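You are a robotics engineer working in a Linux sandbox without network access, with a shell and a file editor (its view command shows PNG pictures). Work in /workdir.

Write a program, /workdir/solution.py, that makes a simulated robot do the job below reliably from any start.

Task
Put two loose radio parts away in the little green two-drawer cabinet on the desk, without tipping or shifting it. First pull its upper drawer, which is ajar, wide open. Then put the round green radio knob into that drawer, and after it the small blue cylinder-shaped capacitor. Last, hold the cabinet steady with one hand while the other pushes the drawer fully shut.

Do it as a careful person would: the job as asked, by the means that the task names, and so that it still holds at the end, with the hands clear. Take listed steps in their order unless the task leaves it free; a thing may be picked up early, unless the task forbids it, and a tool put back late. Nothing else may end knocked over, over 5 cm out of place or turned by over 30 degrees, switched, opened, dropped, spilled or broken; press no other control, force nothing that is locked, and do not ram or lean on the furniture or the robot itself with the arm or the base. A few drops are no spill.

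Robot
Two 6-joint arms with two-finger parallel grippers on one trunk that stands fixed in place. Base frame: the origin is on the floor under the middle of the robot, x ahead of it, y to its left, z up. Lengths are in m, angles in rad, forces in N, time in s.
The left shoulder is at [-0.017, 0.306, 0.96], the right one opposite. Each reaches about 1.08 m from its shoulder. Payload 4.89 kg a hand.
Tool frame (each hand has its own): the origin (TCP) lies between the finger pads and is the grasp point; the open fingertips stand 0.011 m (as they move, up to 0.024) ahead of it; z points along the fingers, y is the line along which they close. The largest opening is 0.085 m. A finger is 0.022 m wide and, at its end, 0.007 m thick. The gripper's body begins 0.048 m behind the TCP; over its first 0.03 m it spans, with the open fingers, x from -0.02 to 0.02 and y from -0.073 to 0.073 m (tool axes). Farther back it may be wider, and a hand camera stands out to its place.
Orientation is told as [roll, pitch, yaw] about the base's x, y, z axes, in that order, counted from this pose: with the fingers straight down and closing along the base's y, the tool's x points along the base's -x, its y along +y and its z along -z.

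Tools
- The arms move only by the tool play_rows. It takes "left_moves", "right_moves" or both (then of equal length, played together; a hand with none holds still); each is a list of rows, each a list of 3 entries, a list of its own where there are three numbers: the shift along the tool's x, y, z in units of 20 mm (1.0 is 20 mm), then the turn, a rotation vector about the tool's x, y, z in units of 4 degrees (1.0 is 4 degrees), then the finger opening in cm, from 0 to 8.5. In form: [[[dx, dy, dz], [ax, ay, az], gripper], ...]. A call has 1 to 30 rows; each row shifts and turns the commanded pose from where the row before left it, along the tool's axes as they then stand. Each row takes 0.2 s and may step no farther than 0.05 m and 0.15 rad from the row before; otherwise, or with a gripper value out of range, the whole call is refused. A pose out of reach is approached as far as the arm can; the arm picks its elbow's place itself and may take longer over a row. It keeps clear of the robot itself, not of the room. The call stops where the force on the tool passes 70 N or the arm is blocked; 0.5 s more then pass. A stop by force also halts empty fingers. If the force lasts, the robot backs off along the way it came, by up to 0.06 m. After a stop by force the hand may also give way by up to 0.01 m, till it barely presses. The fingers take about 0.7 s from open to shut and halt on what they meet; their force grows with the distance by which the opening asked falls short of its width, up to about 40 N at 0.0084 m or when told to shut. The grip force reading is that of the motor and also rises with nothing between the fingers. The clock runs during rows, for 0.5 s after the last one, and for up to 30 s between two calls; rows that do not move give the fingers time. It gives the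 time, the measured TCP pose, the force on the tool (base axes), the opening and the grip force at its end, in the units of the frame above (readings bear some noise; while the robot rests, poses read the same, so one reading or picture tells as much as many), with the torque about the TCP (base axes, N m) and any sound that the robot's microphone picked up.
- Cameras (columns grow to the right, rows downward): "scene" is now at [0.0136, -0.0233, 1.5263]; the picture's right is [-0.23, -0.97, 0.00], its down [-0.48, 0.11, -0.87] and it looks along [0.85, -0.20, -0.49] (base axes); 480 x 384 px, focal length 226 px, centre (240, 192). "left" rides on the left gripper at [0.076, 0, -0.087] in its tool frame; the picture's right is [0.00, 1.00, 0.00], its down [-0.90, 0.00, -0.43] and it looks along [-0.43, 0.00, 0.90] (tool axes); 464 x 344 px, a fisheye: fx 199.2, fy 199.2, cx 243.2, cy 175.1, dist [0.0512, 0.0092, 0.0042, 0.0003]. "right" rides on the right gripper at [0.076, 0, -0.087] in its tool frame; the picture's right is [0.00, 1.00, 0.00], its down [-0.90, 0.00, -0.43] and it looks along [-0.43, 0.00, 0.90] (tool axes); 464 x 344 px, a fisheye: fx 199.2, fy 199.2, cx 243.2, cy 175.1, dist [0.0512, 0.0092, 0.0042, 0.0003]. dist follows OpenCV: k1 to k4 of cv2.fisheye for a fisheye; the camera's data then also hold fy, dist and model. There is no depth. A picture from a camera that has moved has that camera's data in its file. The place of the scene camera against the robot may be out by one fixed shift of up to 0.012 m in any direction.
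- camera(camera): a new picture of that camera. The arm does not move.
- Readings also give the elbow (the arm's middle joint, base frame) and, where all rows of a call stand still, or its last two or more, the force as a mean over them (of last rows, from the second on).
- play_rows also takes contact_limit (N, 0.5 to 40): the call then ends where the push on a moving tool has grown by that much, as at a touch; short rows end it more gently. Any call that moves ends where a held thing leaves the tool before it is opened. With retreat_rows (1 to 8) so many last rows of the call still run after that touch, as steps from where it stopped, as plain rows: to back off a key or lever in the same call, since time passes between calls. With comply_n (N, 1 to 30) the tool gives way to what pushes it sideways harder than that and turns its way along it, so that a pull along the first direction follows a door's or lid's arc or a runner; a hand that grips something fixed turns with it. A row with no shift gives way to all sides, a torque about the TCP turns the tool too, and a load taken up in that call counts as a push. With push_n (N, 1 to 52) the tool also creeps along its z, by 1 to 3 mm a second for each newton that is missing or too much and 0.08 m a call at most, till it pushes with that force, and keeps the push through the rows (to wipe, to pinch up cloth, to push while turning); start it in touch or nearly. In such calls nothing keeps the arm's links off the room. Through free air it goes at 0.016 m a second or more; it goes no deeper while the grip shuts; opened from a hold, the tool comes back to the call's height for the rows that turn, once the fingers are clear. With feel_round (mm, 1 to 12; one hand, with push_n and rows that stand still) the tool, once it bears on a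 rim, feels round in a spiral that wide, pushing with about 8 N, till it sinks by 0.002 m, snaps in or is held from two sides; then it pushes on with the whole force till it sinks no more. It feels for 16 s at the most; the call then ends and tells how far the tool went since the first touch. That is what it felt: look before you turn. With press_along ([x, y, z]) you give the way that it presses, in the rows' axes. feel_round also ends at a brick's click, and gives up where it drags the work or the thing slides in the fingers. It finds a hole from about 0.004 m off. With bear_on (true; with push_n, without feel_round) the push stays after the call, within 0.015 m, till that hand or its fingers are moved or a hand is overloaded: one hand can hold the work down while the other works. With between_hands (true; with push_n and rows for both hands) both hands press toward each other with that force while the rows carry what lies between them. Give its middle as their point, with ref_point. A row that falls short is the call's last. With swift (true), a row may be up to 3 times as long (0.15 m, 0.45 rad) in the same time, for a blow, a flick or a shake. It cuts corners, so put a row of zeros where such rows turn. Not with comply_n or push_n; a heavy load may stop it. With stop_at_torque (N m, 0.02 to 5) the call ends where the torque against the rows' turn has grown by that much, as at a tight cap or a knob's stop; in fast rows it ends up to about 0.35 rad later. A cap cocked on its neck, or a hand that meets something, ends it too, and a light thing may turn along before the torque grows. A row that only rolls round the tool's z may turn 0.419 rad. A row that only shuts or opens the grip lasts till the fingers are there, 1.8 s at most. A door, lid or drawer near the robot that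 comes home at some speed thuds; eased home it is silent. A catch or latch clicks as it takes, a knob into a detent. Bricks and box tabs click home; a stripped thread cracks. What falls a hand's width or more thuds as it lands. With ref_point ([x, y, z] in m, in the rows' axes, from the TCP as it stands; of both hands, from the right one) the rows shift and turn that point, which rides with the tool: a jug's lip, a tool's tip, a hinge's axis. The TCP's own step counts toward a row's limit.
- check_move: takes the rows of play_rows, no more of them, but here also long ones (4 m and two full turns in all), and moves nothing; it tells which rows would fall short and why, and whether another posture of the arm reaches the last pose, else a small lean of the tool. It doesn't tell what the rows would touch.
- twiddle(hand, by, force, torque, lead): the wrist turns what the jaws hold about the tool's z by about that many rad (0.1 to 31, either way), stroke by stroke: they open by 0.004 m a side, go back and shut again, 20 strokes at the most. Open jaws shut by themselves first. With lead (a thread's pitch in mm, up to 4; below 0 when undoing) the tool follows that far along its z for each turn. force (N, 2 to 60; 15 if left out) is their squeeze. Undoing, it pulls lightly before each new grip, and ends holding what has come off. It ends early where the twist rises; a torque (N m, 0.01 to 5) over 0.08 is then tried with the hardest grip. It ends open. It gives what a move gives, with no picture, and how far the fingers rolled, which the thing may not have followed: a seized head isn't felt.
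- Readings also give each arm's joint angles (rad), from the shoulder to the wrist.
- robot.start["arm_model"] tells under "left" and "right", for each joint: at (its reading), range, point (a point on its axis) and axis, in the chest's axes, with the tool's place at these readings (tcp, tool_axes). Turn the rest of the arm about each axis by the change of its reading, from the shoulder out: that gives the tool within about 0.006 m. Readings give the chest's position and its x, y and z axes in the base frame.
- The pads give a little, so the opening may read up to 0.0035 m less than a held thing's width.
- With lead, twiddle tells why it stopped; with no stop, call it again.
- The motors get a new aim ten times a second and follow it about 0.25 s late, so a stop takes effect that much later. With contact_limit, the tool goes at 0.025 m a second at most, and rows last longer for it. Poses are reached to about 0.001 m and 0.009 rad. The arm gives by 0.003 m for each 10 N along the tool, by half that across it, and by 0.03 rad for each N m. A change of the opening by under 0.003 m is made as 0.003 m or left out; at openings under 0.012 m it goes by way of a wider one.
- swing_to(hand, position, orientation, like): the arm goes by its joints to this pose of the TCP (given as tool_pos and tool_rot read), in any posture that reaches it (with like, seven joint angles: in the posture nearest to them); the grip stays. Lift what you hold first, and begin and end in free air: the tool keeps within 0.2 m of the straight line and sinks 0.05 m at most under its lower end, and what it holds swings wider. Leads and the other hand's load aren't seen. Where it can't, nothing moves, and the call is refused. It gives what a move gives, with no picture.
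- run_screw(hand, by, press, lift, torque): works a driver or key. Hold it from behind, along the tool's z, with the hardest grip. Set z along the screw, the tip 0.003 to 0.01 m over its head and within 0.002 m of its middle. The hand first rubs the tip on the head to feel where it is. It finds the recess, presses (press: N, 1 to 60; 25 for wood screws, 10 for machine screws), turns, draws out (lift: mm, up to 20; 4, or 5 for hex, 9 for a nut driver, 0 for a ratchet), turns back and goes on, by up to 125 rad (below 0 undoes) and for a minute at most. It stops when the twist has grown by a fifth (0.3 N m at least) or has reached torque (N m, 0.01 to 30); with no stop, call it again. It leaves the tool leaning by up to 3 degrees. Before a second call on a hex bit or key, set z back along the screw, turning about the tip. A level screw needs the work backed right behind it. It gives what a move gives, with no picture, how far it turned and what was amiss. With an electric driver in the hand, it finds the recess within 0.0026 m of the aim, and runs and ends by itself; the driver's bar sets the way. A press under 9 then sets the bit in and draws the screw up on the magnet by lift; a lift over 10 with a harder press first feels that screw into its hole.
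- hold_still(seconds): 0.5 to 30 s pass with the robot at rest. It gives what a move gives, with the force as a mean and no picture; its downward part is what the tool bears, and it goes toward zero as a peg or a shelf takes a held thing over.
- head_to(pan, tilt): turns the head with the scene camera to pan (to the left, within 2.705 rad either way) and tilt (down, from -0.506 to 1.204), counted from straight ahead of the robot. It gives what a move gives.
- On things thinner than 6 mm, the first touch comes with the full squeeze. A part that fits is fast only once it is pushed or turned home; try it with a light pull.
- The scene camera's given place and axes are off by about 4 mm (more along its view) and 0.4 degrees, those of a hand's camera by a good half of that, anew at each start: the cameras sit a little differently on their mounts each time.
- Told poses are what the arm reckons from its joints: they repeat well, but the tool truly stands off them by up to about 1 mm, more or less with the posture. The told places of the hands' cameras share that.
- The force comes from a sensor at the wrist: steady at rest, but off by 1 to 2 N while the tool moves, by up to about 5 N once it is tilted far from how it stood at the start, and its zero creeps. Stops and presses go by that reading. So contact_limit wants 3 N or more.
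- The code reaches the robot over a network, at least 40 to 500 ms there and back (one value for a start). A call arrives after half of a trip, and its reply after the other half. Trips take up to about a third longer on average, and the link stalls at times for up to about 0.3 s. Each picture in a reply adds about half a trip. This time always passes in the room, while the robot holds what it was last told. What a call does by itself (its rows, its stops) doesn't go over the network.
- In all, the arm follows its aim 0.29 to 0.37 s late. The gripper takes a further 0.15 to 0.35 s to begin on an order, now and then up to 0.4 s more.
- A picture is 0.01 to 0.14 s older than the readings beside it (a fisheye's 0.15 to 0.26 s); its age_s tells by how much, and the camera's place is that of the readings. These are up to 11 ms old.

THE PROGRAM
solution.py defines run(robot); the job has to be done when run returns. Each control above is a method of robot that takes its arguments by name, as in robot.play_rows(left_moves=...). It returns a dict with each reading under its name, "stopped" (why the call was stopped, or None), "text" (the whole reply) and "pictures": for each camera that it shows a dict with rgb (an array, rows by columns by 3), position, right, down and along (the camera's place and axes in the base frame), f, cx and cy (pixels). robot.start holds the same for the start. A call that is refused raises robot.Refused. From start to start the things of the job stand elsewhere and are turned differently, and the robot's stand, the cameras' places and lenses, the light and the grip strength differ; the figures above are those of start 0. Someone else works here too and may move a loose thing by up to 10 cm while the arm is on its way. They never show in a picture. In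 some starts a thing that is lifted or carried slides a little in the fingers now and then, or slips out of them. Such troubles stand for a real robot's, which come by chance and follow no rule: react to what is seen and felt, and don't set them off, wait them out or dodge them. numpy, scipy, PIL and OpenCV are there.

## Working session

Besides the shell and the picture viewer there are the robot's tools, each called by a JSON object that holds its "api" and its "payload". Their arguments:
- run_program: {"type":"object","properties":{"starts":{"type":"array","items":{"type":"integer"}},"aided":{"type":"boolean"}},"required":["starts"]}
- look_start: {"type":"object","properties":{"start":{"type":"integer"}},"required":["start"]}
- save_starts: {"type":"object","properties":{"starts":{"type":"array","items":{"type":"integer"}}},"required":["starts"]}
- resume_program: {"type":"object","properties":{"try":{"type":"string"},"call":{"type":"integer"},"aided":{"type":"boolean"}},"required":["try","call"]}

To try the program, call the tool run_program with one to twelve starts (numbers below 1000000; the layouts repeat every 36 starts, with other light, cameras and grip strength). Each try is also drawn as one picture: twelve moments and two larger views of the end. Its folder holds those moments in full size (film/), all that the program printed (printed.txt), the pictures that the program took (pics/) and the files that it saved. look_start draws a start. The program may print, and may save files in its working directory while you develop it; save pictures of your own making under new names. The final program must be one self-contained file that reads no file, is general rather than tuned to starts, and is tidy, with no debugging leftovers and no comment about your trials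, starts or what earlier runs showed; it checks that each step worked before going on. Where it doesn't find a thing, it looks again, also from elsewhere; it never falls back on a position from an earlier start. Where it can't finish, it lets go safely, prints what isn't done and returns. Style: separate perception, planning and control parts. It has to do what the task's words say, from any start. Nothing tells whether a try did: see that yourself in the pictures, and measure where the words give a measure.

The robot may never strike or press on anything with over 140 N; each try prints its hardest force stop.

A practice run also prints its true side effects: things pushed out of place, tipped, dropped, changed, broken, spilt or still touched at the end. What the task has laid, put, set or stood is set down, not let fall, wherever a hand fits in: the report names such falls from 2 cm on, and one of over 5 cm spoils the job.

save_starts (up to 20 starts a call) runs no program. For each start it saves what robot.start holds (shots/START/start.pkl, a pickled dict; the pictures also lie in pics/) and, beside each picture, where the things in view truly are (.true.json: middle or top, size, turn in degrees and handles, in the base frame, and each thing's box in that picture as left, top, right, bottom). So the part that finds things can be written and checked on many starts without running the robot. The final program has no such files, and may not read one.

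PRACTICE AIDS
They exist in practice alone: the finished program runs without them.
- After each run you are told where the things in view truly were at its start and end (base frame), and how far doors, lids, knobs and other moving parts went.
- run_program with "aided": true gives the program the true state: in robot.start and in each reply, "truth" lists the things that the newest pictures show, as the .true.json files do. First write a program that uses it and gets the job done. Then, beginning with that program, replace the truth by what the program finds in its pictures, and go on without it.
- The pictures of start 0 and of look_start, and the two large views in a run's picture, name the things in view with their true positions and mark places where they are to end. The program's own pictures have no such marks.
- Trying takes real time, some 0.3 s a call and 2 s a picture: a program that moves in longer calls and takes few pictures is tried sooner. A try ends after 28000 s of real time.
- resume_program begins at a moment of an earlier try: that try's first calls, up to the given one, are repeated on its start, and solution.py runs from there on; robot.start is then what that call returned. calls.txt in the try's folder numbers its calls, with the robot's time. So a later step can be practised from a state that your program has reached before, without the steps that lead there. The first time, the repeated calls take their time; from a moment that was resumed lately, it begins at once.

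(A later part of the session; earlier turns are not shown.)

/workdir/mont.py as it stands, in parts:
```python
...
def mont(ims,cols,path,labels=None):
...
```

View /workdir/v/a.png

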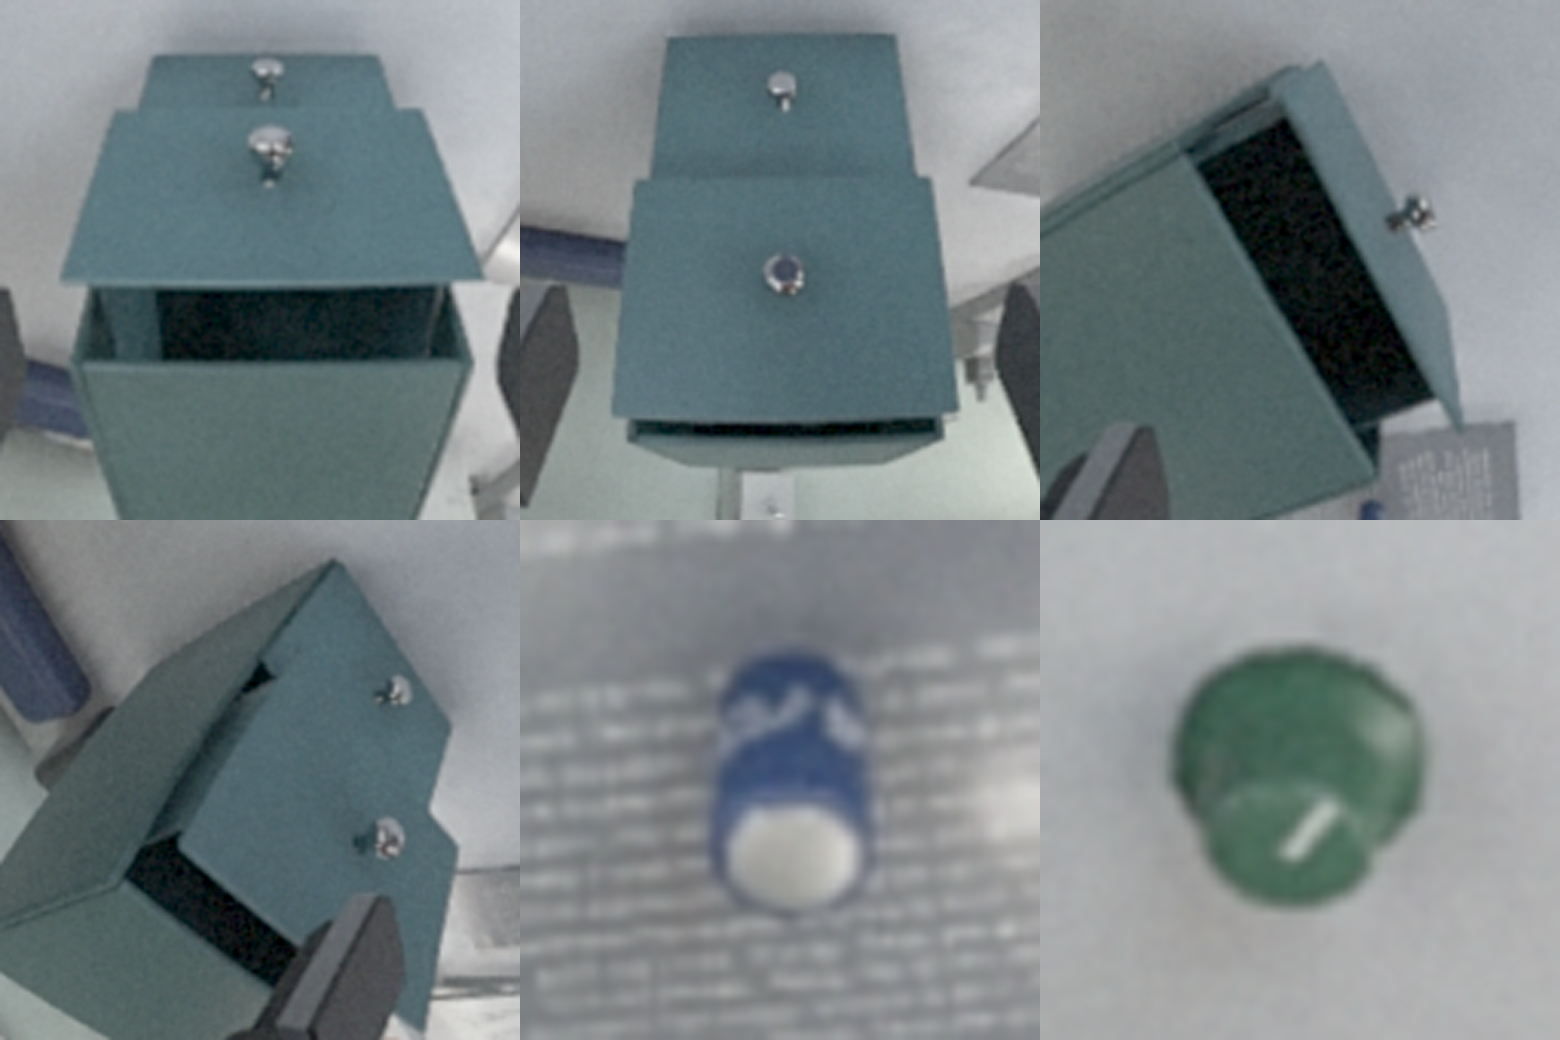

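```bash
cd /workdir; cat > geo.py <<'E'
import numpy as np,cv2,json,pickle
def axes(c): return np.array([c['right'],c['down'],c['along']],float)
def project(c,P):
    q=(np.asarray(P,float)-np.asarray(c['position']))@axes(c).T
    if c.get('model')=='fisheye':
        r=np.hypot(q[...,0],q[...,1])+1e-12; th=np.arctan2(r,q[...,2]); k=c['dist']; t2=th*th
        d=th*(1+t2*(k[0]+t2*(k[1]+t2*(k[2]+t2*k[3]))))
        return np.stack([c['cx']+c['f']*d*q[...,0]/r,c['cy']+c['fy']*d*q[...,1]/r],-1)
    return np.stack([c['cx']+c['f']*q[...,0]/q[...,2],c['cy']+c['f']*q[...,1]/q[...,2]],-1)
def rays(c,uv):
    uv=np.asarray(uv,float); x=(uv[...,0]-c['cx'])/c['f']; y=(uv[...,1]-c['cy'])/c.get('fy',c['f'])
    if c.get('model')=='fisheye':
        d=np.hypot(x,y)+1e-12; k=c['dist']; th=d.copy()
        for _ in range(12):
            t2=th*th; th=d/(1+t2*(k[0]+t2*(k[1]+t2*(k[2]+t2*k[3]))))
        q=np.stack([np.sin(th)*x/d,np.sin(th)*y/d,np.cos(th)],-1)
    else:
        q=np.stack([x,y,np.ones_like(x)],-1); q/=np.linalg.norm(q,axis=-1,keepdims=True)
    return q@axes(c)
def tri(obs):
    A=np.zeros((3,3));b=np.zeros(3)
    for c,uv in obs:
        d=rays(c,uv);M=np.eye(3)-np.outer(d,d);A+=M;b+=M@c['position']
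    p=np.linalg.solve(A,b); return p,[np.round(project(c,p)-uv,1) for c,uv in obs]
def hit(c,uv,z):
    d=rays(c,uv); p=np.asarray(c['position']); return p+d*((z-p[2])/d[...,2])[...,None]
def load(path):
    c=json.load(open(path.replace('.png','.json'))); c['rgb']=cv2.imread(path)[:,:,::-1].copy()
    for k in('position','right','down','along'): c[k]=np.array(c[k])
    return c
def boxedges(lo,hi):
    import itertools
    C=[np.array(p) for p in itertools.product(*zip(lo,hi))]
    return [(a,b) for i,a in enumerate(C) for b in C[i+1:] if (a!=b).sum()==1]
def draw(c,segs,sc=3,gamma=.6,col=(255,0,0),im=None):
    if im is None: im=cv2.resize((255*(c['rgb']/255.)**gamma).astype(np.uint8),None,fx=sc,fy=sc,interpolation=cv2.INTER_CUBIC)
    for a,b in segs:
        P=np.linspace(a,b,30)
        P=P[(P-c['position'])@c['along']>0.02]
        if len(P)<2: continue
        uv=(project(c,P)+.5)*sc-.5
        cv2.polylines(im,[np.round(uv*8).astype(np.int32)],False,col,1,cv2.LINE_AA,3)
    return im
E
python3 - <<'E'
import pickle,numpy as np,sys
sys.path.insert(0,'/workdir')
from geo import *
s=[p for c,p in pickle.load(open('/workdir/runs/004_start0/shots.pkl','rb'))]
def C(i,x,y,w,px,py): return (s[i],np.array([x-w//2+(px+.5)*w/520-.5,y-w//2+(py+.5)*w/520-.5]))
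A=lambda px,py:C(1,245,200,150,px,py)
B=lambda px,py:C(2,243,200,170,px-520,py)
D=lambda px,py:C(4,215,160,150,px-1040,py)
y=np.radians(-154.7);a=np.array([np.cos(y),np.sin(y),0]);b=np.array([-a[1],a[0],0])
def loc(r): p=r[0]-[.864,-.354,.735]; return np.round([p@a,p@b,p[2]],4),r[1]
print('front top 1',loc(tri([A(62,281),B(611,416),D(1272,84)])))
print('front top 2',loc(tri([A(486,279),B(958,412),D(1463,428)])))
print('front bot 1',loc(tri([A(113,111),B(636,180),D(1324,61)])))
print('front bot 2',loc(tri([A(421,109),B(932,177)])))
print('body top 1',loc(tri([A(72,361),B(627,437),D(1172,148)])))
print('body top 2',loc(tri([A(472,363),B(944,437),D(1380,481)])))
print('low bot 1',loc(tri([A(154,56),B(668,38)])))
print('low bot 2',loc(tri([A(378,56),B(895,35)])))
print('handle',loc(tri([A(270,145),B(785,273),D(1424,212)])))
print('handle lo',loc(tri([A(267,70),B(782,85)])))
print('wall top',loc(tri([A(434,288),D(1432,398)])))
E
```

```text
front top 1 (array([0.1078, 0.0582, 0.1938]), [array([-1.9,  0.5]), array([-0.8, -0.9]), array([1. , 2.7])])
front top 2 (array([ 0.1106, -0.0588,  0.1943]), [array([-1.4, -1. ]), array([-0.7, -0.3]), array([0.6, 2.1])])
front bot 1 (array([0.1103, 0.0569, 0.1039]), [array([ 0.1, -0.2]), array([-0.6,  0. ]), array([-0.1,  0.5])])
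front bot 2 (array([ 0.1107, -0.0598,  0.104 ]), [array([ 0.4, -0. ]), array([-0.4, -0. ])])
body top 1 (array([0.0781, 0.0585, 0.1982]), [array([-0.3,  0.7]), array([ 0.3, -0.4]), array([ 0.4, -0.2])])
body top 2 (array([ 0.0801, -0.0612,  0.1997]), [array([-0.1, -0.4]), array([-0.5, -0.1]), array([0.2, 0.8])])
low bot 1 (array([0.0852, 0.0567, 0.0047]), [array([-0.2, -0. ]), array([0.2, 0. ])])
low bot 2 (array([ 0.0843, -0.0602,  0.0033]), [array([ 0.2, -0. ]), array([-0.2,  0. ])])
handle (array([ 0.1238, -0.0015,  0.1482]), [array([ 0. , -0.5]), array([-0.6,  0.1]), array([-0.1,  0.7])])
handle lo (array([ 0.0984, -0.0016,  0.048 ]), [array([-0., -0.]), array([-0.,  0.])])
wall top (array([ 0.1057, -0.045 ,  0.1921]), [array([-1.7, -1.1]), array([0.2, 1.8])])
```

```bash
cd /workdir; python3 - <<'E'
import pickle,numpy as np,sys,mont
from geo import *
s=[p for c,p in pickle.load(open('/workdir/runs/004_start0/shots.pkl','rb'))]
d=pickle.load(open('shots/0/start.pkl','rb'))['pictures']
segs=[]
segs+=boxedges([.665,-1.3,.705],[1.2,.6,.735])
segs+=boxedges([1.0,-.17,1.09],[1.2,.8,1.115])
segs+=boxedges([1.0,-1.1,.83],[1.03,-.58,1.13])
ims=[draw(c,segs,sc=2) for c in (d['scene'],s[0],s[6],d['right'])]
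mont.mont(ims,2,'v/a.png')
E
```

```text
(no output)
```

View /workdir/v/a.png

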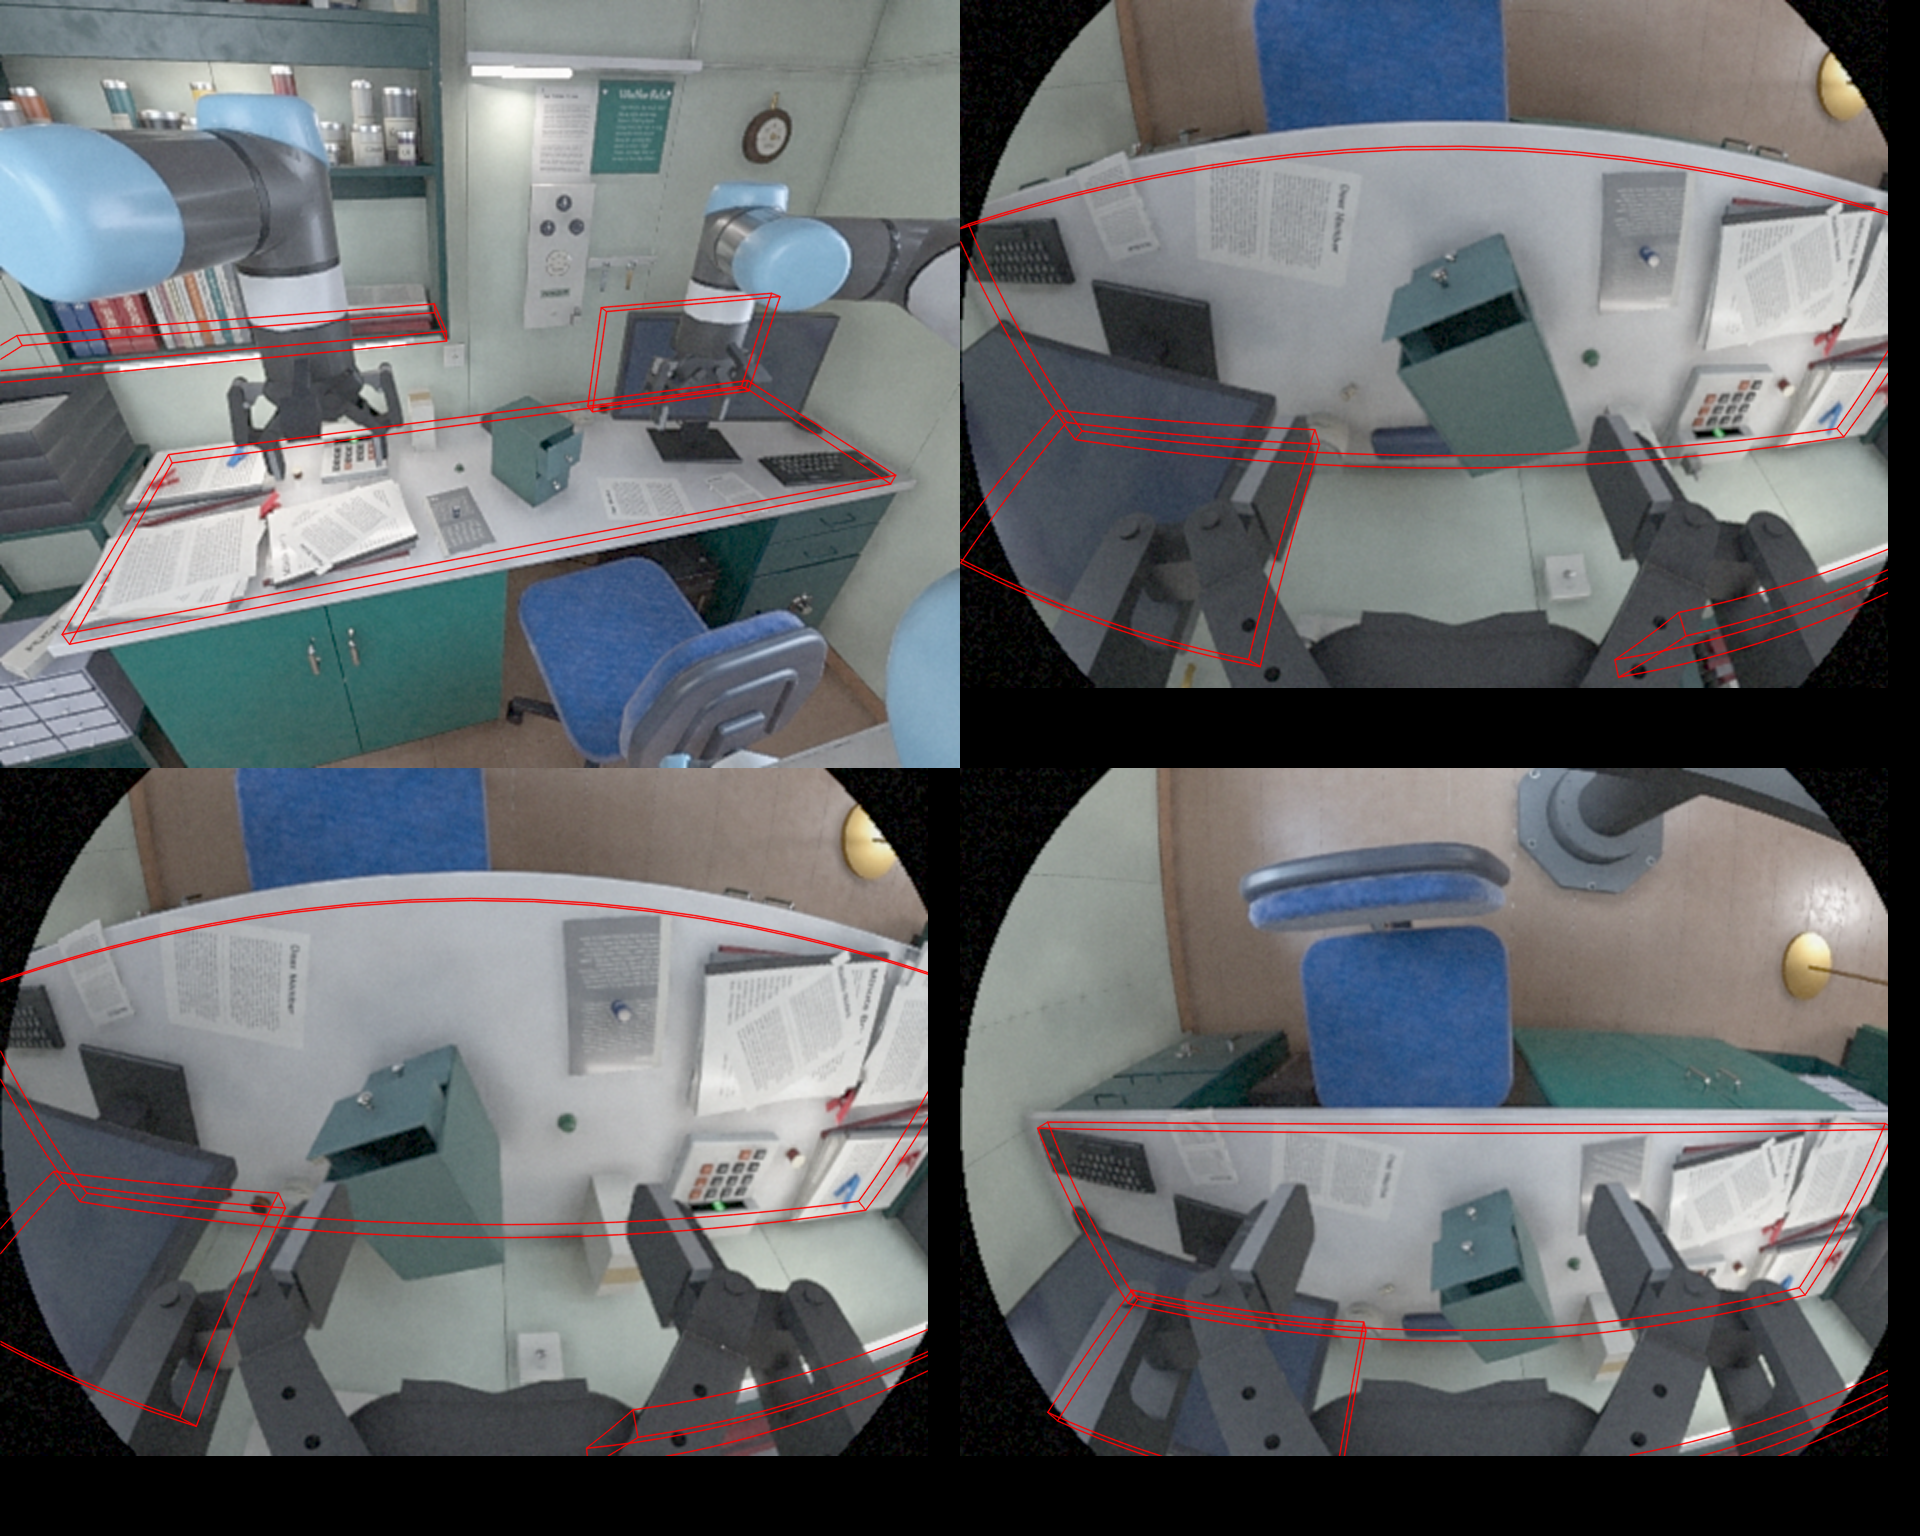

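```bash
cd /workdir; python3 - <<'E'
import pickle,numpy as np,sys,mont
from geo import *
np.set_printoptions(precision=3,suppress=True)
s=[p for c,p in pickle.load(open('/workdir/runs/004_start0/shots.pkl','rb'))]
d=pickle.load(open('shots/0/start.pkl','rb'))['pictures']
h=lambda x,y:(np.array([x,y])+.5)/2-.5
S=lambda x,y:(d['scene'],h(x,y)); A=lambda x,y:(s[0],h(x-960,y)); B=lambda x,y:(s[6],h(x,y-768)); D=lambda x,y:(d['right'],h(x-960,y-768))
print('desk edge',hit(*A(1450,122),.735),hit(*B(470,872),.735),hit(*D(1450,1108),.735),hit(*D(1033,1115),.735))
print('monitor bl',tri([S(612,418),A(1276,396),B(237,1159)]))
print('monitor br',tri([S(807,420),A(1005,320),D(1077,1208)]))
print('switch',tri([S(455,355),A(1568,575),B(540,1355)]))
print('chair',tri([S(810,615),D(1252,912)]),tri([S(628,700),D(1503,897)]))
print('carton top',tri([S(410,395),B(640,1297)]),'carton foot',hit(*B(592,1177),.735),hit(*S(415,450),.735),hit(*S(437,447),.735))
print('calc',hit(*B(690,1135),.745),hit(*B(775,1132),.745))
print('mon base',hit(*A(1095,282),.74),hit(*A(1210,315),.74))
print('wall',hit(*B(430,1225),.735), hit(*A(1350,455),.735))
print('case',hit(*A(1375,430),.74),hit(*A(1440,430),.74))
for x in (0.97,1.0): 
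  for p in [S(445,345),S(55,372)]:
    c,uv=p;r=rays(c,uv);print('shelf',c['position']+r*(x-c['position'][0])/r[0])
for x in (1.0,1.05,1.09): 
  for p in [S(628,312)]:
    c,uv=p;r=rays(c,uv);print('mon top',c['position']+r*(x-c['position'][0])/r[0])
print('papers',hit(*B(706,965),.75),hit(*B(695,1110),.75))
E
```

```text
desk edge [ 0.635 -0.396  0.735] [ 0.636 -0.317  0.735] [ 0.625 -0.426  0.735] [ 0.635 -1.297  0.735]
monitor bl (array([ 0.923, -0.603,  0.852]), [array([0.7, 0.2]), array([1.5, 0.6]), array([-0.4,  0.2])])
monitor br (array([ 0.824, -1.162,  0.807]), [array([1.7, 2.8]), array([-3.1,  0.7]), array([2.7, 3.7])])
switch (array([ 1.179, -0.221,  0.962]), [array([0.1, 0.1]), array([-0.2,  0.2]), array([0.4, 0. ])])
chair (array([ 0.344, -0.649,  0.833]), [array([-2.3, -0.1]), array([-2.6, -1.3])]) (array([ 0.337, -0.353,  0.713]), [array([2.2, 1.4]), array([1.8, 2. ])])
carton top (array([ 1.116, -0.081,  0.898]), [array([ 0. , -2.2]), array([ 0.2, -4.3])]) carton foot [ 1.052 -0.134  0.735] [ 1.061 -0.077  0.735] [ 1.06  -0.14   0.735]
calc [0.962 0.001 0.745] [0.958 0.161 0.745]
mon base [ 0.802 -0.948  0.74 ] [ 0.869 -0.743  0.74 ]
wall [ 1.168 -0.394  0.735] [ 1.169 -0.575  0.735]
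case [ 1.095 -0.519  0.74 ] [ 1.093 -0.41   0.74 ]
shelf [ 0.97  -0.163  1.092]
shelf [0.97  0.61  1.114]
shelf [ 1.    -0.167  1.079]
shelf [1.    0.63  1.101]
mon top [ 1.    -0.642  1.122]
mon top [ 1.05  -0.674  1.102]
mon top [ 1.09  -0.699  1.085]
papers [ 0.715 -0.051  0.75 ] [ 0.915 -0.009  0.75 ]
```

```bash
cd /workdir; cat > exp_base.py <<'E'
import numpy as np, pickle, time
from scipy.spatial.transform import Rotation as Rot
np.set_printoptions(precision=4,suppress=True,linewidth=200)
R0=np.diag([-1.,1,-1])
def pose(r,h): return np.array(r[h+'_tool_pos']), Rot.from_euler('xyz',r[h+'_tool_rot']).as_matrix()@R0
def ori(yaw,tilt=0): return (Rot.from_euler('z',yaw,degrees=True)*Rot.from_euler('y',-tilt,degrees=True)).as_matrix()@R0
class X:
    def __init__(s,robot): s.robot=robot; s.r=robot.start; s.shots=[]; s.T={}; s.upd(s.r)
    def upd(s,r):
        for t in r.get('truth',[]): s.T[t['name']]=t
    def go(s,h,p,R,g=8.5,step=.04,still=2,**kw):
        p0,Ra=pose(s.r,h); p=np.array(p)
        rv=Rot.from_matrix(Ra.T@R).as_rotvec()
        n=int(max(np.linalg.norm(p-p0)/step,np.linalg.norm(rv)/.14))+1
        rows=[]
        for k in range(n):
            Rk=Ra@Rot.from_rotvec(rv*k/n).as_matrix()
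            rows.append([(Rk.T@(p-p0)/n/.02).tolist(),(rv/n/np.radians(4)).tolist(),g])
        rows+= [[[0,0,0],[0,0,0],g]]*still
        for i in range(0,len(rows),30):
            r=s.robot.play_rows(**{h+'_moves':rows[i:i+30]},**kw)
            if r['stopped']: break
        s.r=r; s.upd(r)
        print('GO',r['time_s'],p,'err',pose(r,h)[0]-p,'F',r[h+'_force'],r.get(h+'_mean force'),'w',r[h+'_width'],r[h+'_grip_force'],r['stopped'],[ (k,v) for k,v in r.items() if 'sound' in k or 'heard' in k])
    def snap(s,c):
        r=s.robot.camera(camera=c); s.upd(r); s.shots.append((c,r['pictures'][c],dict(s.T),{k:v for k,v in s.r.items() if k not in('pictures','truth')})); pickle.dump(s.shots,open('shots.pkl','wb'))
    def cab(s):
        t=s.T['card file']; d=s.T['upper card file drawer']
        h=np.array(d['handles'][0]); c=np.array(t['centre']); a=h-c; a[2]=0; a/=np.linalg.norm(a)
        print('   cab',c,t['yaw'],t['tilt'],'slide',d['now'])
        return np.array([c[0],c[1],.735]),a,d['now']
E
cat exp_base.py > solution.py; cat >> solution.py <<'E'
def run(robot):
    x=X(robot); Z=np.array([0,0,1.])
    c,a,s=x.cab()
    def O():
        yaw=np.degrees(np.arctan2(a[1],a[0]))+90
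        yaw=(yaw+90)%180-90
        return ori(yaw)
    for hgt in (.32,.25,.235):
        x.go('right',c+a*(.08+s/2)+Z*hgt,O(),0); x.snap('right'); c,a,s=x.cab()
    x.go('right',c+a*(.08+s/2)+Z*.235,O(),0)
    x.go('right',c+a*(.08+s/2)+Z*(.183+.024),O(),0,step=.005,contact_limit=4); x.snap('right');x.cab()
    for d in (.004,.008,.012,.02,.04,.06,.08,.09,.094,.098,.102):
        x.go('right',c+a*(.08+s/2+d)+Z*(.183+.024),O(),0,step=.004,still=0,contact_limit=15); x.cab()
        print(x.r['text'] if d==.102 else '',end='')
    x.go('right',c+a*(.08+s/2+.08)+Z*(.183+.024),O(),0)
    x.go('right',c+a*(.08+s/2+.08)+Z*.28,O(),8.5); x.snap('right')
    yaw=np.degrees(np.arctan2(-a[1],-a[0]))
    x.go('right',c+a*(.08+.056)+Z*.28,ori(yaw),8.5); x.snap('right')
    x.go('right',c+a*(.08+.1)+Z*.26,ori(yaw+40,15),8.5); x.snap('right')
    x.go('right',c+a*(.08+.056)+Z*.26,ori(yaw-60,15),8.5); x.snap('right');x.cab()
    x.go('right',c+a*(.08+.14)+Z*.26,O(),0)
    x.go('right',c+a*(.08+.14)+Z*.207,O(),0)
    for d in (.12,.1,.08,.06,.04,.02,.014,.011,.009,.007):
        x.go('right',c+a*(.08+d)+Z*(.183+.024),O(),0,step=.004,still=0,contact_limit=15); x.cab()
    print(x.r['text'])
    x.go('right',c+a*(.08+.04)+Z*.207,O(),0)
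    x.go('right',c+a*(.08+.04)+Z*.3,O(),8.5);x.snap('right')
E
```

```text
(no output)
```

{"api": "run_program", "payload": {"starts": [4,13], "aided": true}}

```text
start 4: the program ran to its end; ended at 74 s after 44 calls; force stops 1, the hardest at 78 N; side effects: none; picture: runs/005_start4/film.png
truly, at the start (base frame, m): upper card file drawer middle [0.671, -0.392, 0.869], slid to 0.025 (shut 0.0, open 0.116); radio knob middle [0.752, -0.242, 0.743], turned 82.0 degrees; inside of the upper card file drawer top [0.683, -0.396, 0.846], turned -112.0 degrees; capacitor middle [0.73, -0.15, 0.755], turned -90.0 degrees; card file middle [0.715, -0.409, 0.835], turned -112.0 degrees
truly, at the end (base frame, m): upper card file drawer middle [0.676, -0.392, 0.869], slid to 0.0215 (shut 0.0, open 0.116); radio knob middle [0.752, -0.242, 0.743], turned 82.0 degrees; capacitor middle [0.73, -0.15, 0.755], turned -90.0 degrees; card file middle [0.717, -0.408, 0.835], turned -111.0 degrees; lower card file drawer middle [0.695, -0.4, 0.771], slid to 0.0008 (shut 0.0, open 0.116); booklet middle [0.722, -0.15, 0.738], turned -82.0 degrees; letter middle [0.69, -0.616, 0.735], its own corners [[0.591, -0.698, 0.735], [0.734, -0.736, 0.735], [0.788, -0.533, 0.736], [0.645, -0.495, 0.735]], 100% lying open
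truly, parts that move: upper card file drawer slides from 0 (shut) to 116 (open) mm: 25 at the start, 0 to 116 on the way, 21.5 at the end; lower card file drawer slides from 0 (shut) to 116 (open) mm: 0 at the start, 0 to 0.8 on the way, 0.8 at the end
[ 0.622  -0.3723  0.942 ] err [-0.0034  0.0011  0.0055] F [-7.0, 2.7, 4.7] None w 0.0072 0.0 stopped in row 6 (right hand): the force on the tool passed its limit at 78 N (the readings are from after the stop); the commanded pose is now the measured one [('heard', 'thud')]
   cab [ 0.708 -0.406  0.835] -112.0 0 slide 0.0001
GO 65.3 [ 0.6276 -0.3745  0.942 ] err [-0.0021  0.0011  0.0054] F [0.8, -0.3, 2.4] None w 0.0 0.2 stopped in row 3 (right hand): the force on the tool changed by as much as was asked; the commanded pose now lies on the row's line, as far along as the tool got []
   cab [ 0.713 -0.408  0.835] -112.0 0 slide 0.0
GO 67.0 [ 0.6304 -0.3756  0.942 ] err [-0.0024  0.0015  0.0053] F [-0.7, 1.1, 3.9] None w 0.0 0.1 stopped in row 2 (right hand): the force on the tool changed by as much as was asked; the commanded pose now lies on the row's line, as far along as the tool got []
   cab [ 0.715 -0.409  0.835] -112.0 0 slide 0.0
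GO 68.5 [ 0.6322 -0.3763  0.942 ] err [-0.0033  0.0017  0.0055] F [-1.6, 0.8, 1.9] None w 0.0 0.1 stopped in row 2 (right hand): the force on the tool changed by as much as was asked; the commanded pose now lies on the row's line, as far along as the tool got []
   cab [ 0.715 -0.409  0.835] -112.0 0 slide 0.0
GO 69.8 [ 0.6341 -0.3771  0.942 ] err [-0.0005  0.0009  0.0051] F [-7.4, 4.2, 14.0] None w 0.0 0.1 None []
   cab [ 0.719 -0.41   0.835] -112.0 0 slide 0.0
time_s: 69.8
left_tool_pos: [0.3837, -0.0549, 1.1942]
left_tool_rot: [0.0, 0.0, 0.0]
left_force: [-0.2, -0.1, 0.1]
left_torque: [0.02, -0.02, 0.01]
left_width: 0.0851
left_grip_force: 0.0
left_joint angles: [0.737, 0.169, 0.0, 1.255, 1.422, 1.571, 0.737]
left_elbow: [0.108, 0.3672, 1.3791]
right_tool_pos: [0.6336, -0.3762, 0.9471]
right_tool_rot: [-0.009, -0.003, 1.197]
right_force: [-7.4, 4.2, 14.0]
right_torque: [-0.03, -0.07, 0.03]
right_width: 0.0
right_grip_force: 0.1
right_joint angles: [-0.161, 0.264, 0.0, 1.791, 2.063, 1.569, -1.358]
right_elbow: [0.17, -0.4311, 1.3699]
right joints allow a turn about the tool's z of: [4.363, -1.571]
chest position: [-0.0005, 0.0003, 0.96]
chest axes: [[1.0, 0.0, 0.0005], [0.0, 1.0, -0.0003], [-0.0005, 0.0003, 1.0]]
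head pan, tilt: [-0.599, 0.627]
stops so far: 1, the hardest at 78 N
GO 71.3 [ 0.6034 -0.3649  0.942 ] err [ 0.0037 -0.0004  0.0042] F [4.2, 1.5, 20.8] [3.55, 1.81, 20.32] w 0.0 0.9 None []
GO 73.3 [ 0.6034 -0.3649  1.035 ] err [-0.0011 -0.0009 -0.0097] F [-0.3, 1.1, 0.2] [-0.52, 0.72, 0.62] w 0.0851 0.0 None []

start 13: the program ran to its end; ended at 65 s after 44 calls; force stops 1, the hardest at 79 N; side effects: none; picture: runs/005_start13/film.png
truly, at the start (base frame, m): upper card file drawer middle [0.767, -0.308, 0.869], slid to 0.025 (shut 0.0, open 0.116); inside of the upper card file drawer top [0.777, -0.315, 0.846], turned -124.0 degrees; capacitor middle [0.73, -0.15, 0.755], turned -90.0 degrees; card file middle [0.806, -0.334, 0.835], turned -124.0 degrees
truly, at the end (base frame, m): upper card file drawer middle [0.768, -0.31, 0.869], slid to 0.0234 (shut 0.0, open 0.116); capacitor middle [0.73, -0.15, 0.755], turned -90.0 degrees; card file middle [0.806, -0.335, 0.835], turned -124.0 degrees; lower card file drawer middle [0.788, -0.322, 0.771], slid to 0.0 (shut 0.0, open 0.116); booklet middle [0.722, -0.15, 0.738], turned -82.0 degrees; booklet middle [1.045, -0.018, 1.137], turned 1.0 degrees; booklet middle [1.051, -0.019, 1.12], turned -4.0 degrees; cardboard box middle [1.05, -0.11, 0.81], turned -90.0 degrees; booklet middle [1.049, -0.02, 1.143], turned 0.0 degrees; booklet middle [1.053, -0.016, 1.13], turned -4.0 degrees; paperweight middle [1.05, -0.33, 0.757], turned -70.0 degrees; booklet middle [1.047, -0.014, 1.152], turned 0.0 degrees; booklet middle [1.046, -0.014, 1.17], turned -3.0 degrees
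truly, parts that move: upper card file drawer slides from 0 (shut) to 116 (open) mm: 25 at the start, 0 to 112.2 on the way, 23.4 at the end; lower card file drawer slides from 0 (shut) to 116 (open) mm: 0 at the start, 0 to 0 on the way, 0 at the end; desk light switch turns from 0 (shut) to 44 (open) degrees: 44 at the start, 44 to 44 on the way, 44 at the end
 0.0
GO 56.8 [ 0.7278 -0.2819  0.942 ] err [-0.0035  0.0044  0.0062] F [-1.7, 1.1, 4.2] None w 0.0 0.1 stopped in row 5 (right hand): the force on the tool changed by as much as was asked; the commanded pose now lies on the row's line, as far along as the tool got []
   cab [ 0.8   -0.331  0.835] -124.0 0 slide 0.0003
GO 58.4 [ 0.7303 -0.2835  0.942 ] err [-0.0026  0.0028  0.006 ] F [-1.8, 0.7, 2.6] None w 0.0 0.1 stopped in row 3 (right hand): the force on the tool changed by as much as was asked; the commanded pose now lies on the row's line, as far along as the tool got []
   cab [ 0.804 -0.333  0.835] -124.0 0 slide 0.0002
GO 59.9 [ 0.7319 -0.2846  0.942 ] err [-0.0018  0.0032  0.0062] F [-0.1, 0.9, 3.2] None w 0.0 0.1 stopped in row 3 (right hand): the force on the tool changed by as much as was asked; the commanded pose now lies on the row's line, as far along as the tool got []
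   cab [ 0.806 -0.335  0.835] -124.0 0 slide 0.0003
GO 61.4 [ 0.7336 -0.2857  0.942 ] err [-0.0028  0.0033  0.006 ] F [-0.7, -0.1, 3.2] None w 0.0 0.1 stopped in row 3 (right hand): the force on the tool changed by as much as was asked; the commanded pose now lies on the row's line, as far along as the tool got []
   cab [ 0.807 -0.336  0.835] -124.0 0 slide 0.0003
time_s: 61.4
left_tool_pos: [0.3863, 0.036, 1.2285]
left_tool_rot: [0.0, 0.0, 0.0]
left_force: [0.3, 0.2, -0.4]
left_torque: [-0.04, 0.05, 0.0]
left_width: 0.0852
left_grip_force: 0.1
left_joint angles: [0.597, 0.009, 0.0, 1.344, 1.351, 1.571, 0.597]
left_elbow: [0.0591, 0.412, 1.3853]
right_tool_pos: [0.7308, -0.2824, 0.948]
right_tool_rot: [-0.001, -0.002, 0.981]
right_force: [-0.7, -0.1, 3.2]
right_torque: [-0.1, -0.04, 0.0]
right_width: 0.0
right_grip_force: 0.1
right_joint angles: [0.005, 0.504, 0.0, 1.436, 1.944, 1.569, -0.977]
right_elbow: [0.2651, -0.412, 1.3319]
right joints allow a turn about the tool's z of: [4.014, -2.094]
chest position: [-0.0001, 0.0002, 0.9601]
chest axes: [[1.0, 0.0, 0.0001], [0.0, 1.0, 0.0], [-0.0001, 0.0, 1.0]]
head pan, tilt: [-0.396, 0.744]
stops so far: 1, the hardest at 79 N
stopped in row 3 (right hand): the force on the tool changed by as much as was asked; the commanded pose now lies on the row's line, as far along as the tool got
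GO 62.8 [ 0.7062 -0.2674  0.942 ] err [0.0011 0.0001 0.0055] F [4.5, -0.1, 14.7] [4.08, -0.17, 14.07] w 0.0004 1.1 None []
GO 64.6 [ 0.7062 -0.2674  1.035 ] err [-0.0019  0.     -0.0076] F [-0.4, 0.0, 0.3] [-0.75, 0.18, 0.26] w 0.0852 0.0 None []
```

```bash
cd /workdir; for s in 4 13; do grep "^GO\|cab" runs/005_start$s/printed.txt | cut -c1-175 | paste - - | sed 's/stopped in row/STOP/; s/(right hand).*cab/ cab/' | head -24; echo; done
```

```text
   cab [ 0.715 -0.409  0.835] -112.0 0 slide 0.025	GO 3.0 [ 0.629 -0.375  1.055] err [ 0.0001  0.0006 -0.0009] F [0.0, -0.2, 1.0] [0.39, 0.24, 0.78] w 0.0 21.7 None []
   cab [ 0.715 -0.409  0.835] -112.0 0 slide 0.025	GO 5.3 [ 0.629 -0.375  0.985] err [-0.0001 -0.0005  0.0007] F [0.0, 0.1, 0.6] [0.38, -0.12, 0.1] w 0.0 21.9 None []
   cab [ 0.715 -0.409  0.835] -112.0 0 slide 0.025	GO 7.4 [ 0.629 -0.375  0.97 ] err [ 0.0001  0.     -0.0003] F [0.0, 0.3, 0.1] [0.23, 0.14, 0.29] w 0.0 22.4 None []
   cab [ 0.715 -0.409  0.835] -112.0 0 slide 0.025	GO 9.3 [ 0.629 -0.375  0.97 ] err [ 0.0001  0.     -0.0002] F [0.3, 0.3, 0.4] [0.15, 0.41, 0.3] w 0.0 22.2 None []
GO 11.9 [ 0.629 -0.375  0.942] err [0.0001 0.0002 0.0009] F [-0.4, -0.2, 0.7] [-0.12, -0.06, 0.59] w 0.0 22.1 None []	   cab [ 0.715 -0.409  0.835] -112.0 0 slide 0.025
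GO 13.7 [ 0.6252 -0.3736  0.942 ] err [ 0.0011 -0.0007  0.0002] F [3.3, -1.7, 0.7] None w 0.0 21.7 None []	   cab [ 0.715 -0.409  0.835] -112.0 0 slide 0.0258
GO 15.0 [ 0.6215 -0.3721  0.942 ] err [-0.0006  0.0002  0.0002] F [2.1, -2.2, -0.1] None w 0.0 22.5 None []	   cab [ 0.715 -0.409  0.835] -112.0 0 slide 0.0315
GO 16.2 [ 0.6178 -0.3706  0.942 ] err [0.0003 0.0001 0.0002] F [3.8, -1.3, 2.4] None w 0.0 21.8 None []	   cab [ 0.715 -0.409  0.835] -112.0 0 slide 0.0345
GO 17.7 [ 0.6104 -0.3677  0.942 ] err [ 0.0005 -0.0001  0.0003] F [3.8, -1.0, 2.4] None w 0.0 22.0 None []	   cab [ 0.715 -0.409  0.835] -112.0 0 slide 0.0424
GO 19.9 [ 0.5918 -0.3604  0.942 ] err [ 0.0005 -0.0005 -0.0002] F [3.7, -2.3, -0.3] None w 0.0 21.7 None []	   cab [ 0.714 -0.409  0.835] -112.0 0 slide 0.0619
GO 22.0 [ 0.5732 -0.353   0.942 ] err [-0.001  -0.0003  0.    ] F [3.2, -0.3, -0.2] None w 0.0 21.5 None []	   cab [ 0.713 -0.409  0.835] -112.0 0 slide 0.0825
GO 24.0 [ 0.5545 -0.3457  0.942 ] err [-0.0005  0.0007  0.    ] F [3.7, -1.8, -0.1] None w 0.0 21.7 None []	   cab [ 0.712 -0.408  0.835] -112.0 0 slide 0.101
GO 25.6 [ 0.5452 -0.342   0.942 ] err [ 0.0005 -0.0001 -0.0003] F [3.5, -1.7, 0.1] None w 0.0 21.9 None []	   cab [ 0.712 -0.408  0.835] -112.0 0 slide 0.1093
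GO 26.9 [ 0.5415 -0.3405  0.942 ] err [-0.     -0.0003 -0.0001] F [4.5, -0.9, -0.3] None w 0.0 21.5 None []	   cab [ 0.712 -0.408  0.835] -112.0 0 slide 0.1136
GO 28.2 [ 0.5378 -0.3391  0.942 ] err [-0.0001  0.0003  0.    ] F [3.4, -2.1, 1.1] None w 0.0 22.0 None []	   cab [ 0.71  -0.407  0.835] -112.0 0 slide 0.116
GO 29.3 [ 0.5341 -0.3376  0.942 ] err [ 0.0003 -0.0005  0.0005] F [2.9, -1.5, 3.5] None w 0.0 22.2 None []	   cab [ 0.707 -0.406  0.835] -112.0 0 slide 0.116
GO 32.6 [ 0.5545 -0.3457  1.015 ] err [-0.0001  0.0003  0.0002] F [-0.3, -0.2, 0.2] [-0.44, -0.02, 0.74] w 0.0848 0.0 None []	GO 36.7 [ 0.5885 -0.3591  1.015 ] err [-0.0004 -0.0001 -0.    ] F [-0.6, -0.4, 0.5] [-0.33, -0.16, 0.5] w 0.0848 0.1 None []
GO 39.8 [ 0.5476 -0.3429  0.995 ] err [ 0.0003 -0.0002 -0.0004] F [0.1, -0.8, 0.4] [0.33, -0.61, 0.23] w 0.0848 0.0 None []	GO 44.1 [ 0.5885 -0.3591  0.995 ] err [0.0005 0.0001 0.0004] F [-0.1, -0.4, 0.5] [0.13, -0.32, 0.39] w 0.0848 0.0 None []
   cab [ 0.707 -0.406  0.835] -112.0 0 slide 0.116	GO 49.7 [ 0.5104 -0.3282  0.995 ] err [-0.0004  0.0006  0.0001] F [0.6, 0.4, 0.3] [0.32, 0.18, 0.21] w 0.0 33.4 None []
GO 51.4 [ 0.5104 -0.3282  0.942 ] err [ 0.0004 -0.0004  0.0038] F [-2.0, -0.6, 12.6] [-0.68, 0.21, 9.9] w 0.0 33.2 None []	GO 53.4 [ 0.529  -0.3356  0.942 ] err [-0.0012  0.0002  0.0032] F [-5.4, 1.5, 20.1] None w 0.0 33.6 None []
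   cab [ 0.706 -0.405  0.836] -112.0 1 slide 0.0946	GO 55.6 [ 0.5476 -0.3429  0.942 ] err [ 0.0008 -0.0006  0.0031] F [-6.5, 0.0, 28.9] None w 0.0 33.5 None []
   cab [ 0.705 -0.405  0.837] -112.0 1 slide 0.0712	GO 57.5 [ 0.5662 -0.3503  0.942 ] err [ 0.0005 -0.0003  0.0047] F [-6.7, -1.0, 38.5] None w 0.0 32.9 None []
   cab [ 0.707 -0.406  0.835] -112.0 0 slide 0.0553	GO 59.5 [ 0.5848 -0.3576  0.942 ] err [ 0.0008 -0.0004  0.0047] F [-7.3, -0.6, 50.8] None w 0.0 33.5 None []
   cab [ 0.707 -0.406  0.835] -112.0 0 slide 0.0353	GO 61.5 [ 0.6034 -0.3649  0.942 ] err [ 0.     -0.0002  0.0047] F [-8.0, -0.7, 60.2] None w 0.0 32.9 None []

   cab [ 0.806 -0.334  0.835] -124.0 0 slide 0.025	GO 2.7 [ 0.729  -0.2827  1.055 ] err [ 0.0005  0.0005 -0.0001] F [-0.2, 0.1, -0.5] [0.54, 0.09, -0.23] w 0.0 14.9 None []
   cab [ 0.806 -0.334  0.835] -124.0 0 slide 0.025	GO 4.4 [ 0.729  -0.2827  0.985 ] err [-0.0006 -0.0002  0.0007] F [0.0, 0.0, 0.2] [0.02, -0.12, -0.36] w 0.0 14.5 None []
   cab [ 0.806 -0.334  0.835] -124.0 0 slide 0.025	GO 5.9 [ 0.729  -0.2827  0.97  ] err [-0.0003 -0.      0.    ] F [-0.2, 0.1, -0.2] [-0.08, -0.02, -0.15] w 0.0 14.3 None []
   cab [ 0.806 -0.334  0.835] -124.0 0 slide 0.025	GO 7.4 [ 0.729  -0.2827  0.97  ] err [-0.0004 -0.      0.    ] F [-0.2, 0.0, -0.2] [-0.23, -0.02, -0.13] w 0.0 14.4 None []
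GO 9.7 [ 0.729  -0.2827  0.942 ] err [ 0.0002 -0.0002 -0.0005] F [0.4, -0.3, 0.5] [0.25, -0.18, 0.3] w 0.0 14.8 None []	   cab [ 0.806 -0.334  0.835] -124.0 0 slide 0.025
GO 11.1 [ 0.7257 -0.2805  0.942 ] err [ 0.0018 -0.0009 -0.0001] F [2.4, -1.5, -1.6] None w 0.0 15.3 None []	   cab [ 0.806 -0.334  0.835] -124.0 0 slide 0.0256
GO 12.2 [ 0.7224 -0.2783  0.942 ] err [ 0.0002 -0.0003  0.0001] F [4.1, -2.3, -0.9] None w 0.0 15.1 None []	   cab [ 0.806 -0.334  0.835] -124.0 0 slide 0.0309
GO 13.3 [ 0.7191 -0.276   0.942 ] err [-0.0007  0.      0.0002] F [3.1, -1.8, -1.1] None w 0.0 14.9 None []	   cab [ 0.805 -0.333  0.835] -124.0 0 slide 0.0352
GO 14.4 [ 0.7124 -0.2716  0.942 ] err [0.0003 0.0002 0.0006] F [4.0, -2.0, -0.9] None w 0.0 14.7 None []	   cab [ 0.805 -0.333  0.835] -124.0 0 slide 0.0416
GO 16.4 [ 0.6958 -0.2605  0.942 ] err [-0.0002  0.0004  0.0001] F [4.1, -1.8, 0.1] None w 0.0 15.4 None []	   cab [ 0.804 -0.332  0.835] -124.0 0 slide 0.0612
GO 18.1 [ 0.6791 -0.2494  0.942 ] err [-0.0004 -0.0003  0.0002] F [2.2, -2.4, -0.4] None w 0.0 14.7 None []	   cab [ 0.801 -0.331  0.835] -123.0 0 slide 0.0783
GO 19.8 [ 0.6625 -0.2383  0.942 ] err [-0.0002 -0.0005  0.0002] F [3.3, -1.6, -0.3] None w 0.0 15.1 None []	   cab [ 0.8   -0.33   0.835] -123.0 0 slide 0.0958
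GO 21.1 [ 0.6542 -0.2328  0.942 ] err [ 0.0005  0.0008 -0.0008] F [3.4, -2.5, -0.8] None w 0.0 15.0 None []	   cab [ 0.798 -0.329  0.835] -124.0 0 slide 0.104
GO 22.3 [ 0.6508 -0.2305  0.942 ] err [-0.0006  0.      0.    ] F [2.5, -1.8, -1.1] None w 0.0 14.9 None []	   cab [ 0.796 -0.328  0.835] -123.0 0 slide 0.1069
GO 23.2 [ 0.6475 -0.2283  0.942 ] err [-0.0001 -0.0002  0.    ] F [2.8, -2.5, 0.0] None w 0.0 14.8 None []	   cab [ 0.796 -0.328  0.835] -123.0 0 slide 0.1093
GO 24.3 [ 0.6442 -0.2261  0.942 ] err [0.     0.     0.0005] F [3.0, -2.2, -0.8] None w 0.0 14.9 None []	   cab [ 0.795 -0.327  0.835] -123.0 0 slide 0.1122
GO 27.2 [ 0.6625 -0.2383  1.015 ] err [ 0.0001  0.0009 -0.0002] F [0.0, 0.0, -0.3] [-0.54, 0.12, 0.04] w 0.0852 0.0 None []	GO 30.9 [ 0.6928 -0.2586  1.015 ] err [ 0.0001 -0.0001 -0.0001] F [-0.7, 0.8, -0.3] [-0.6, 0.57, -0.37] w 0.0852 0.0 None []
GO 33.4 [ 0.6562 -0.2342  0.995 ] err [-0.0001 -0.0002  0.0002] F [0.0, -0.7, -1.3] [0.02, -0.62, -1.12] w 0.0852 0.1 None []	GO 37.3 [ 0.6928 -0.2586  0.995 ] err [-0.0001 -0.0001 -0.0005] F [-0.6, 1.0, -0.1] [-0.84, 1.06, -0.19] w 0.0852 0.0 None []
   cab [ 0.795 -0.327  0.835] -123.0 0 slide 0.1122	GO 42.4 [ 0.6229 -0.212   0.995 ] err [0.0005 0.0006 0.0003] F [-0.2, -0.2, -0.2] [-0.13, -0.12, -0.38] w 0.0 21.9 None []
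GO 43.9 [ 0.6229 -0.212   0.942 ] err [0.0001 0.0002 0.004 ] F [-0.9, -0.8, 9.7] [-1.09, -0.39, 8.44] w 0.0 21.8 None []	GO 45.9 [ 0.6396 -0.2231  0.942 ] err [-0.0006  0.0007  0.0044] F [-7.0, 1.5, 21.8] None w 0.0 21.5 None []
   cab [ 0.793 -0.326  0.836] -123.0 1 slide 0.0907	GO 47.8 [ 0.6562 -0.2342  0.942 ] err [0.0002 0.0002 0.0042] F [-8.1, 0.8, 28.9] None w 0.0 21.5 None []
   cab [ 0.793 -0.326  0.837] -123.0 1 slide 0.0685	GO 49.7 [ 0.6729 -0.2452  0.942 ] err [0.0003 0.0003 0.0051] F [-8.6, -0.1, 40.8] None w 0.0 21.6 None []
   cab [ 0.794 -0.326  0.836] -123.0 1 slide 0.0504	GO 51.7 [ 0.6895 -0.2563  0.942 ] err [0.0006 0.0002 0.0057] F [-8.4, 1.3, 52.6] None w 0.0 21.4 None []
   cab [ 0.795 -0.327  0.835] -123.0 0 slide 0.032	GO 53.6 [ 0.7062 -0.2674  0.942 ] err [0.0009 0.     0.0056] F [-7.3, 2.2, 63.0] None w 0.0 21.0 None []
```

```bash
cd /workdir; python3 - <<'E'
import pickle,numpy as np,sys,mont
from geo import *
s=pickle.load(open('/workdir/runs/005_start4/shots.pkl','rb'))
ims=[]
for i in (2,3,4,5,6,7):
    im=s[i][1]['rgb']; im=(255*(im/255.)**.55).astype(np.uint8)
    ims.append(cv2.resize(im[40:344,70:420],None,fx=1.6,fy=1.6,interpolation=cv2.INTER_CUBIC))
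mont.mont(ims,3,'v/a.png')
E
```

```text
(no output)
```

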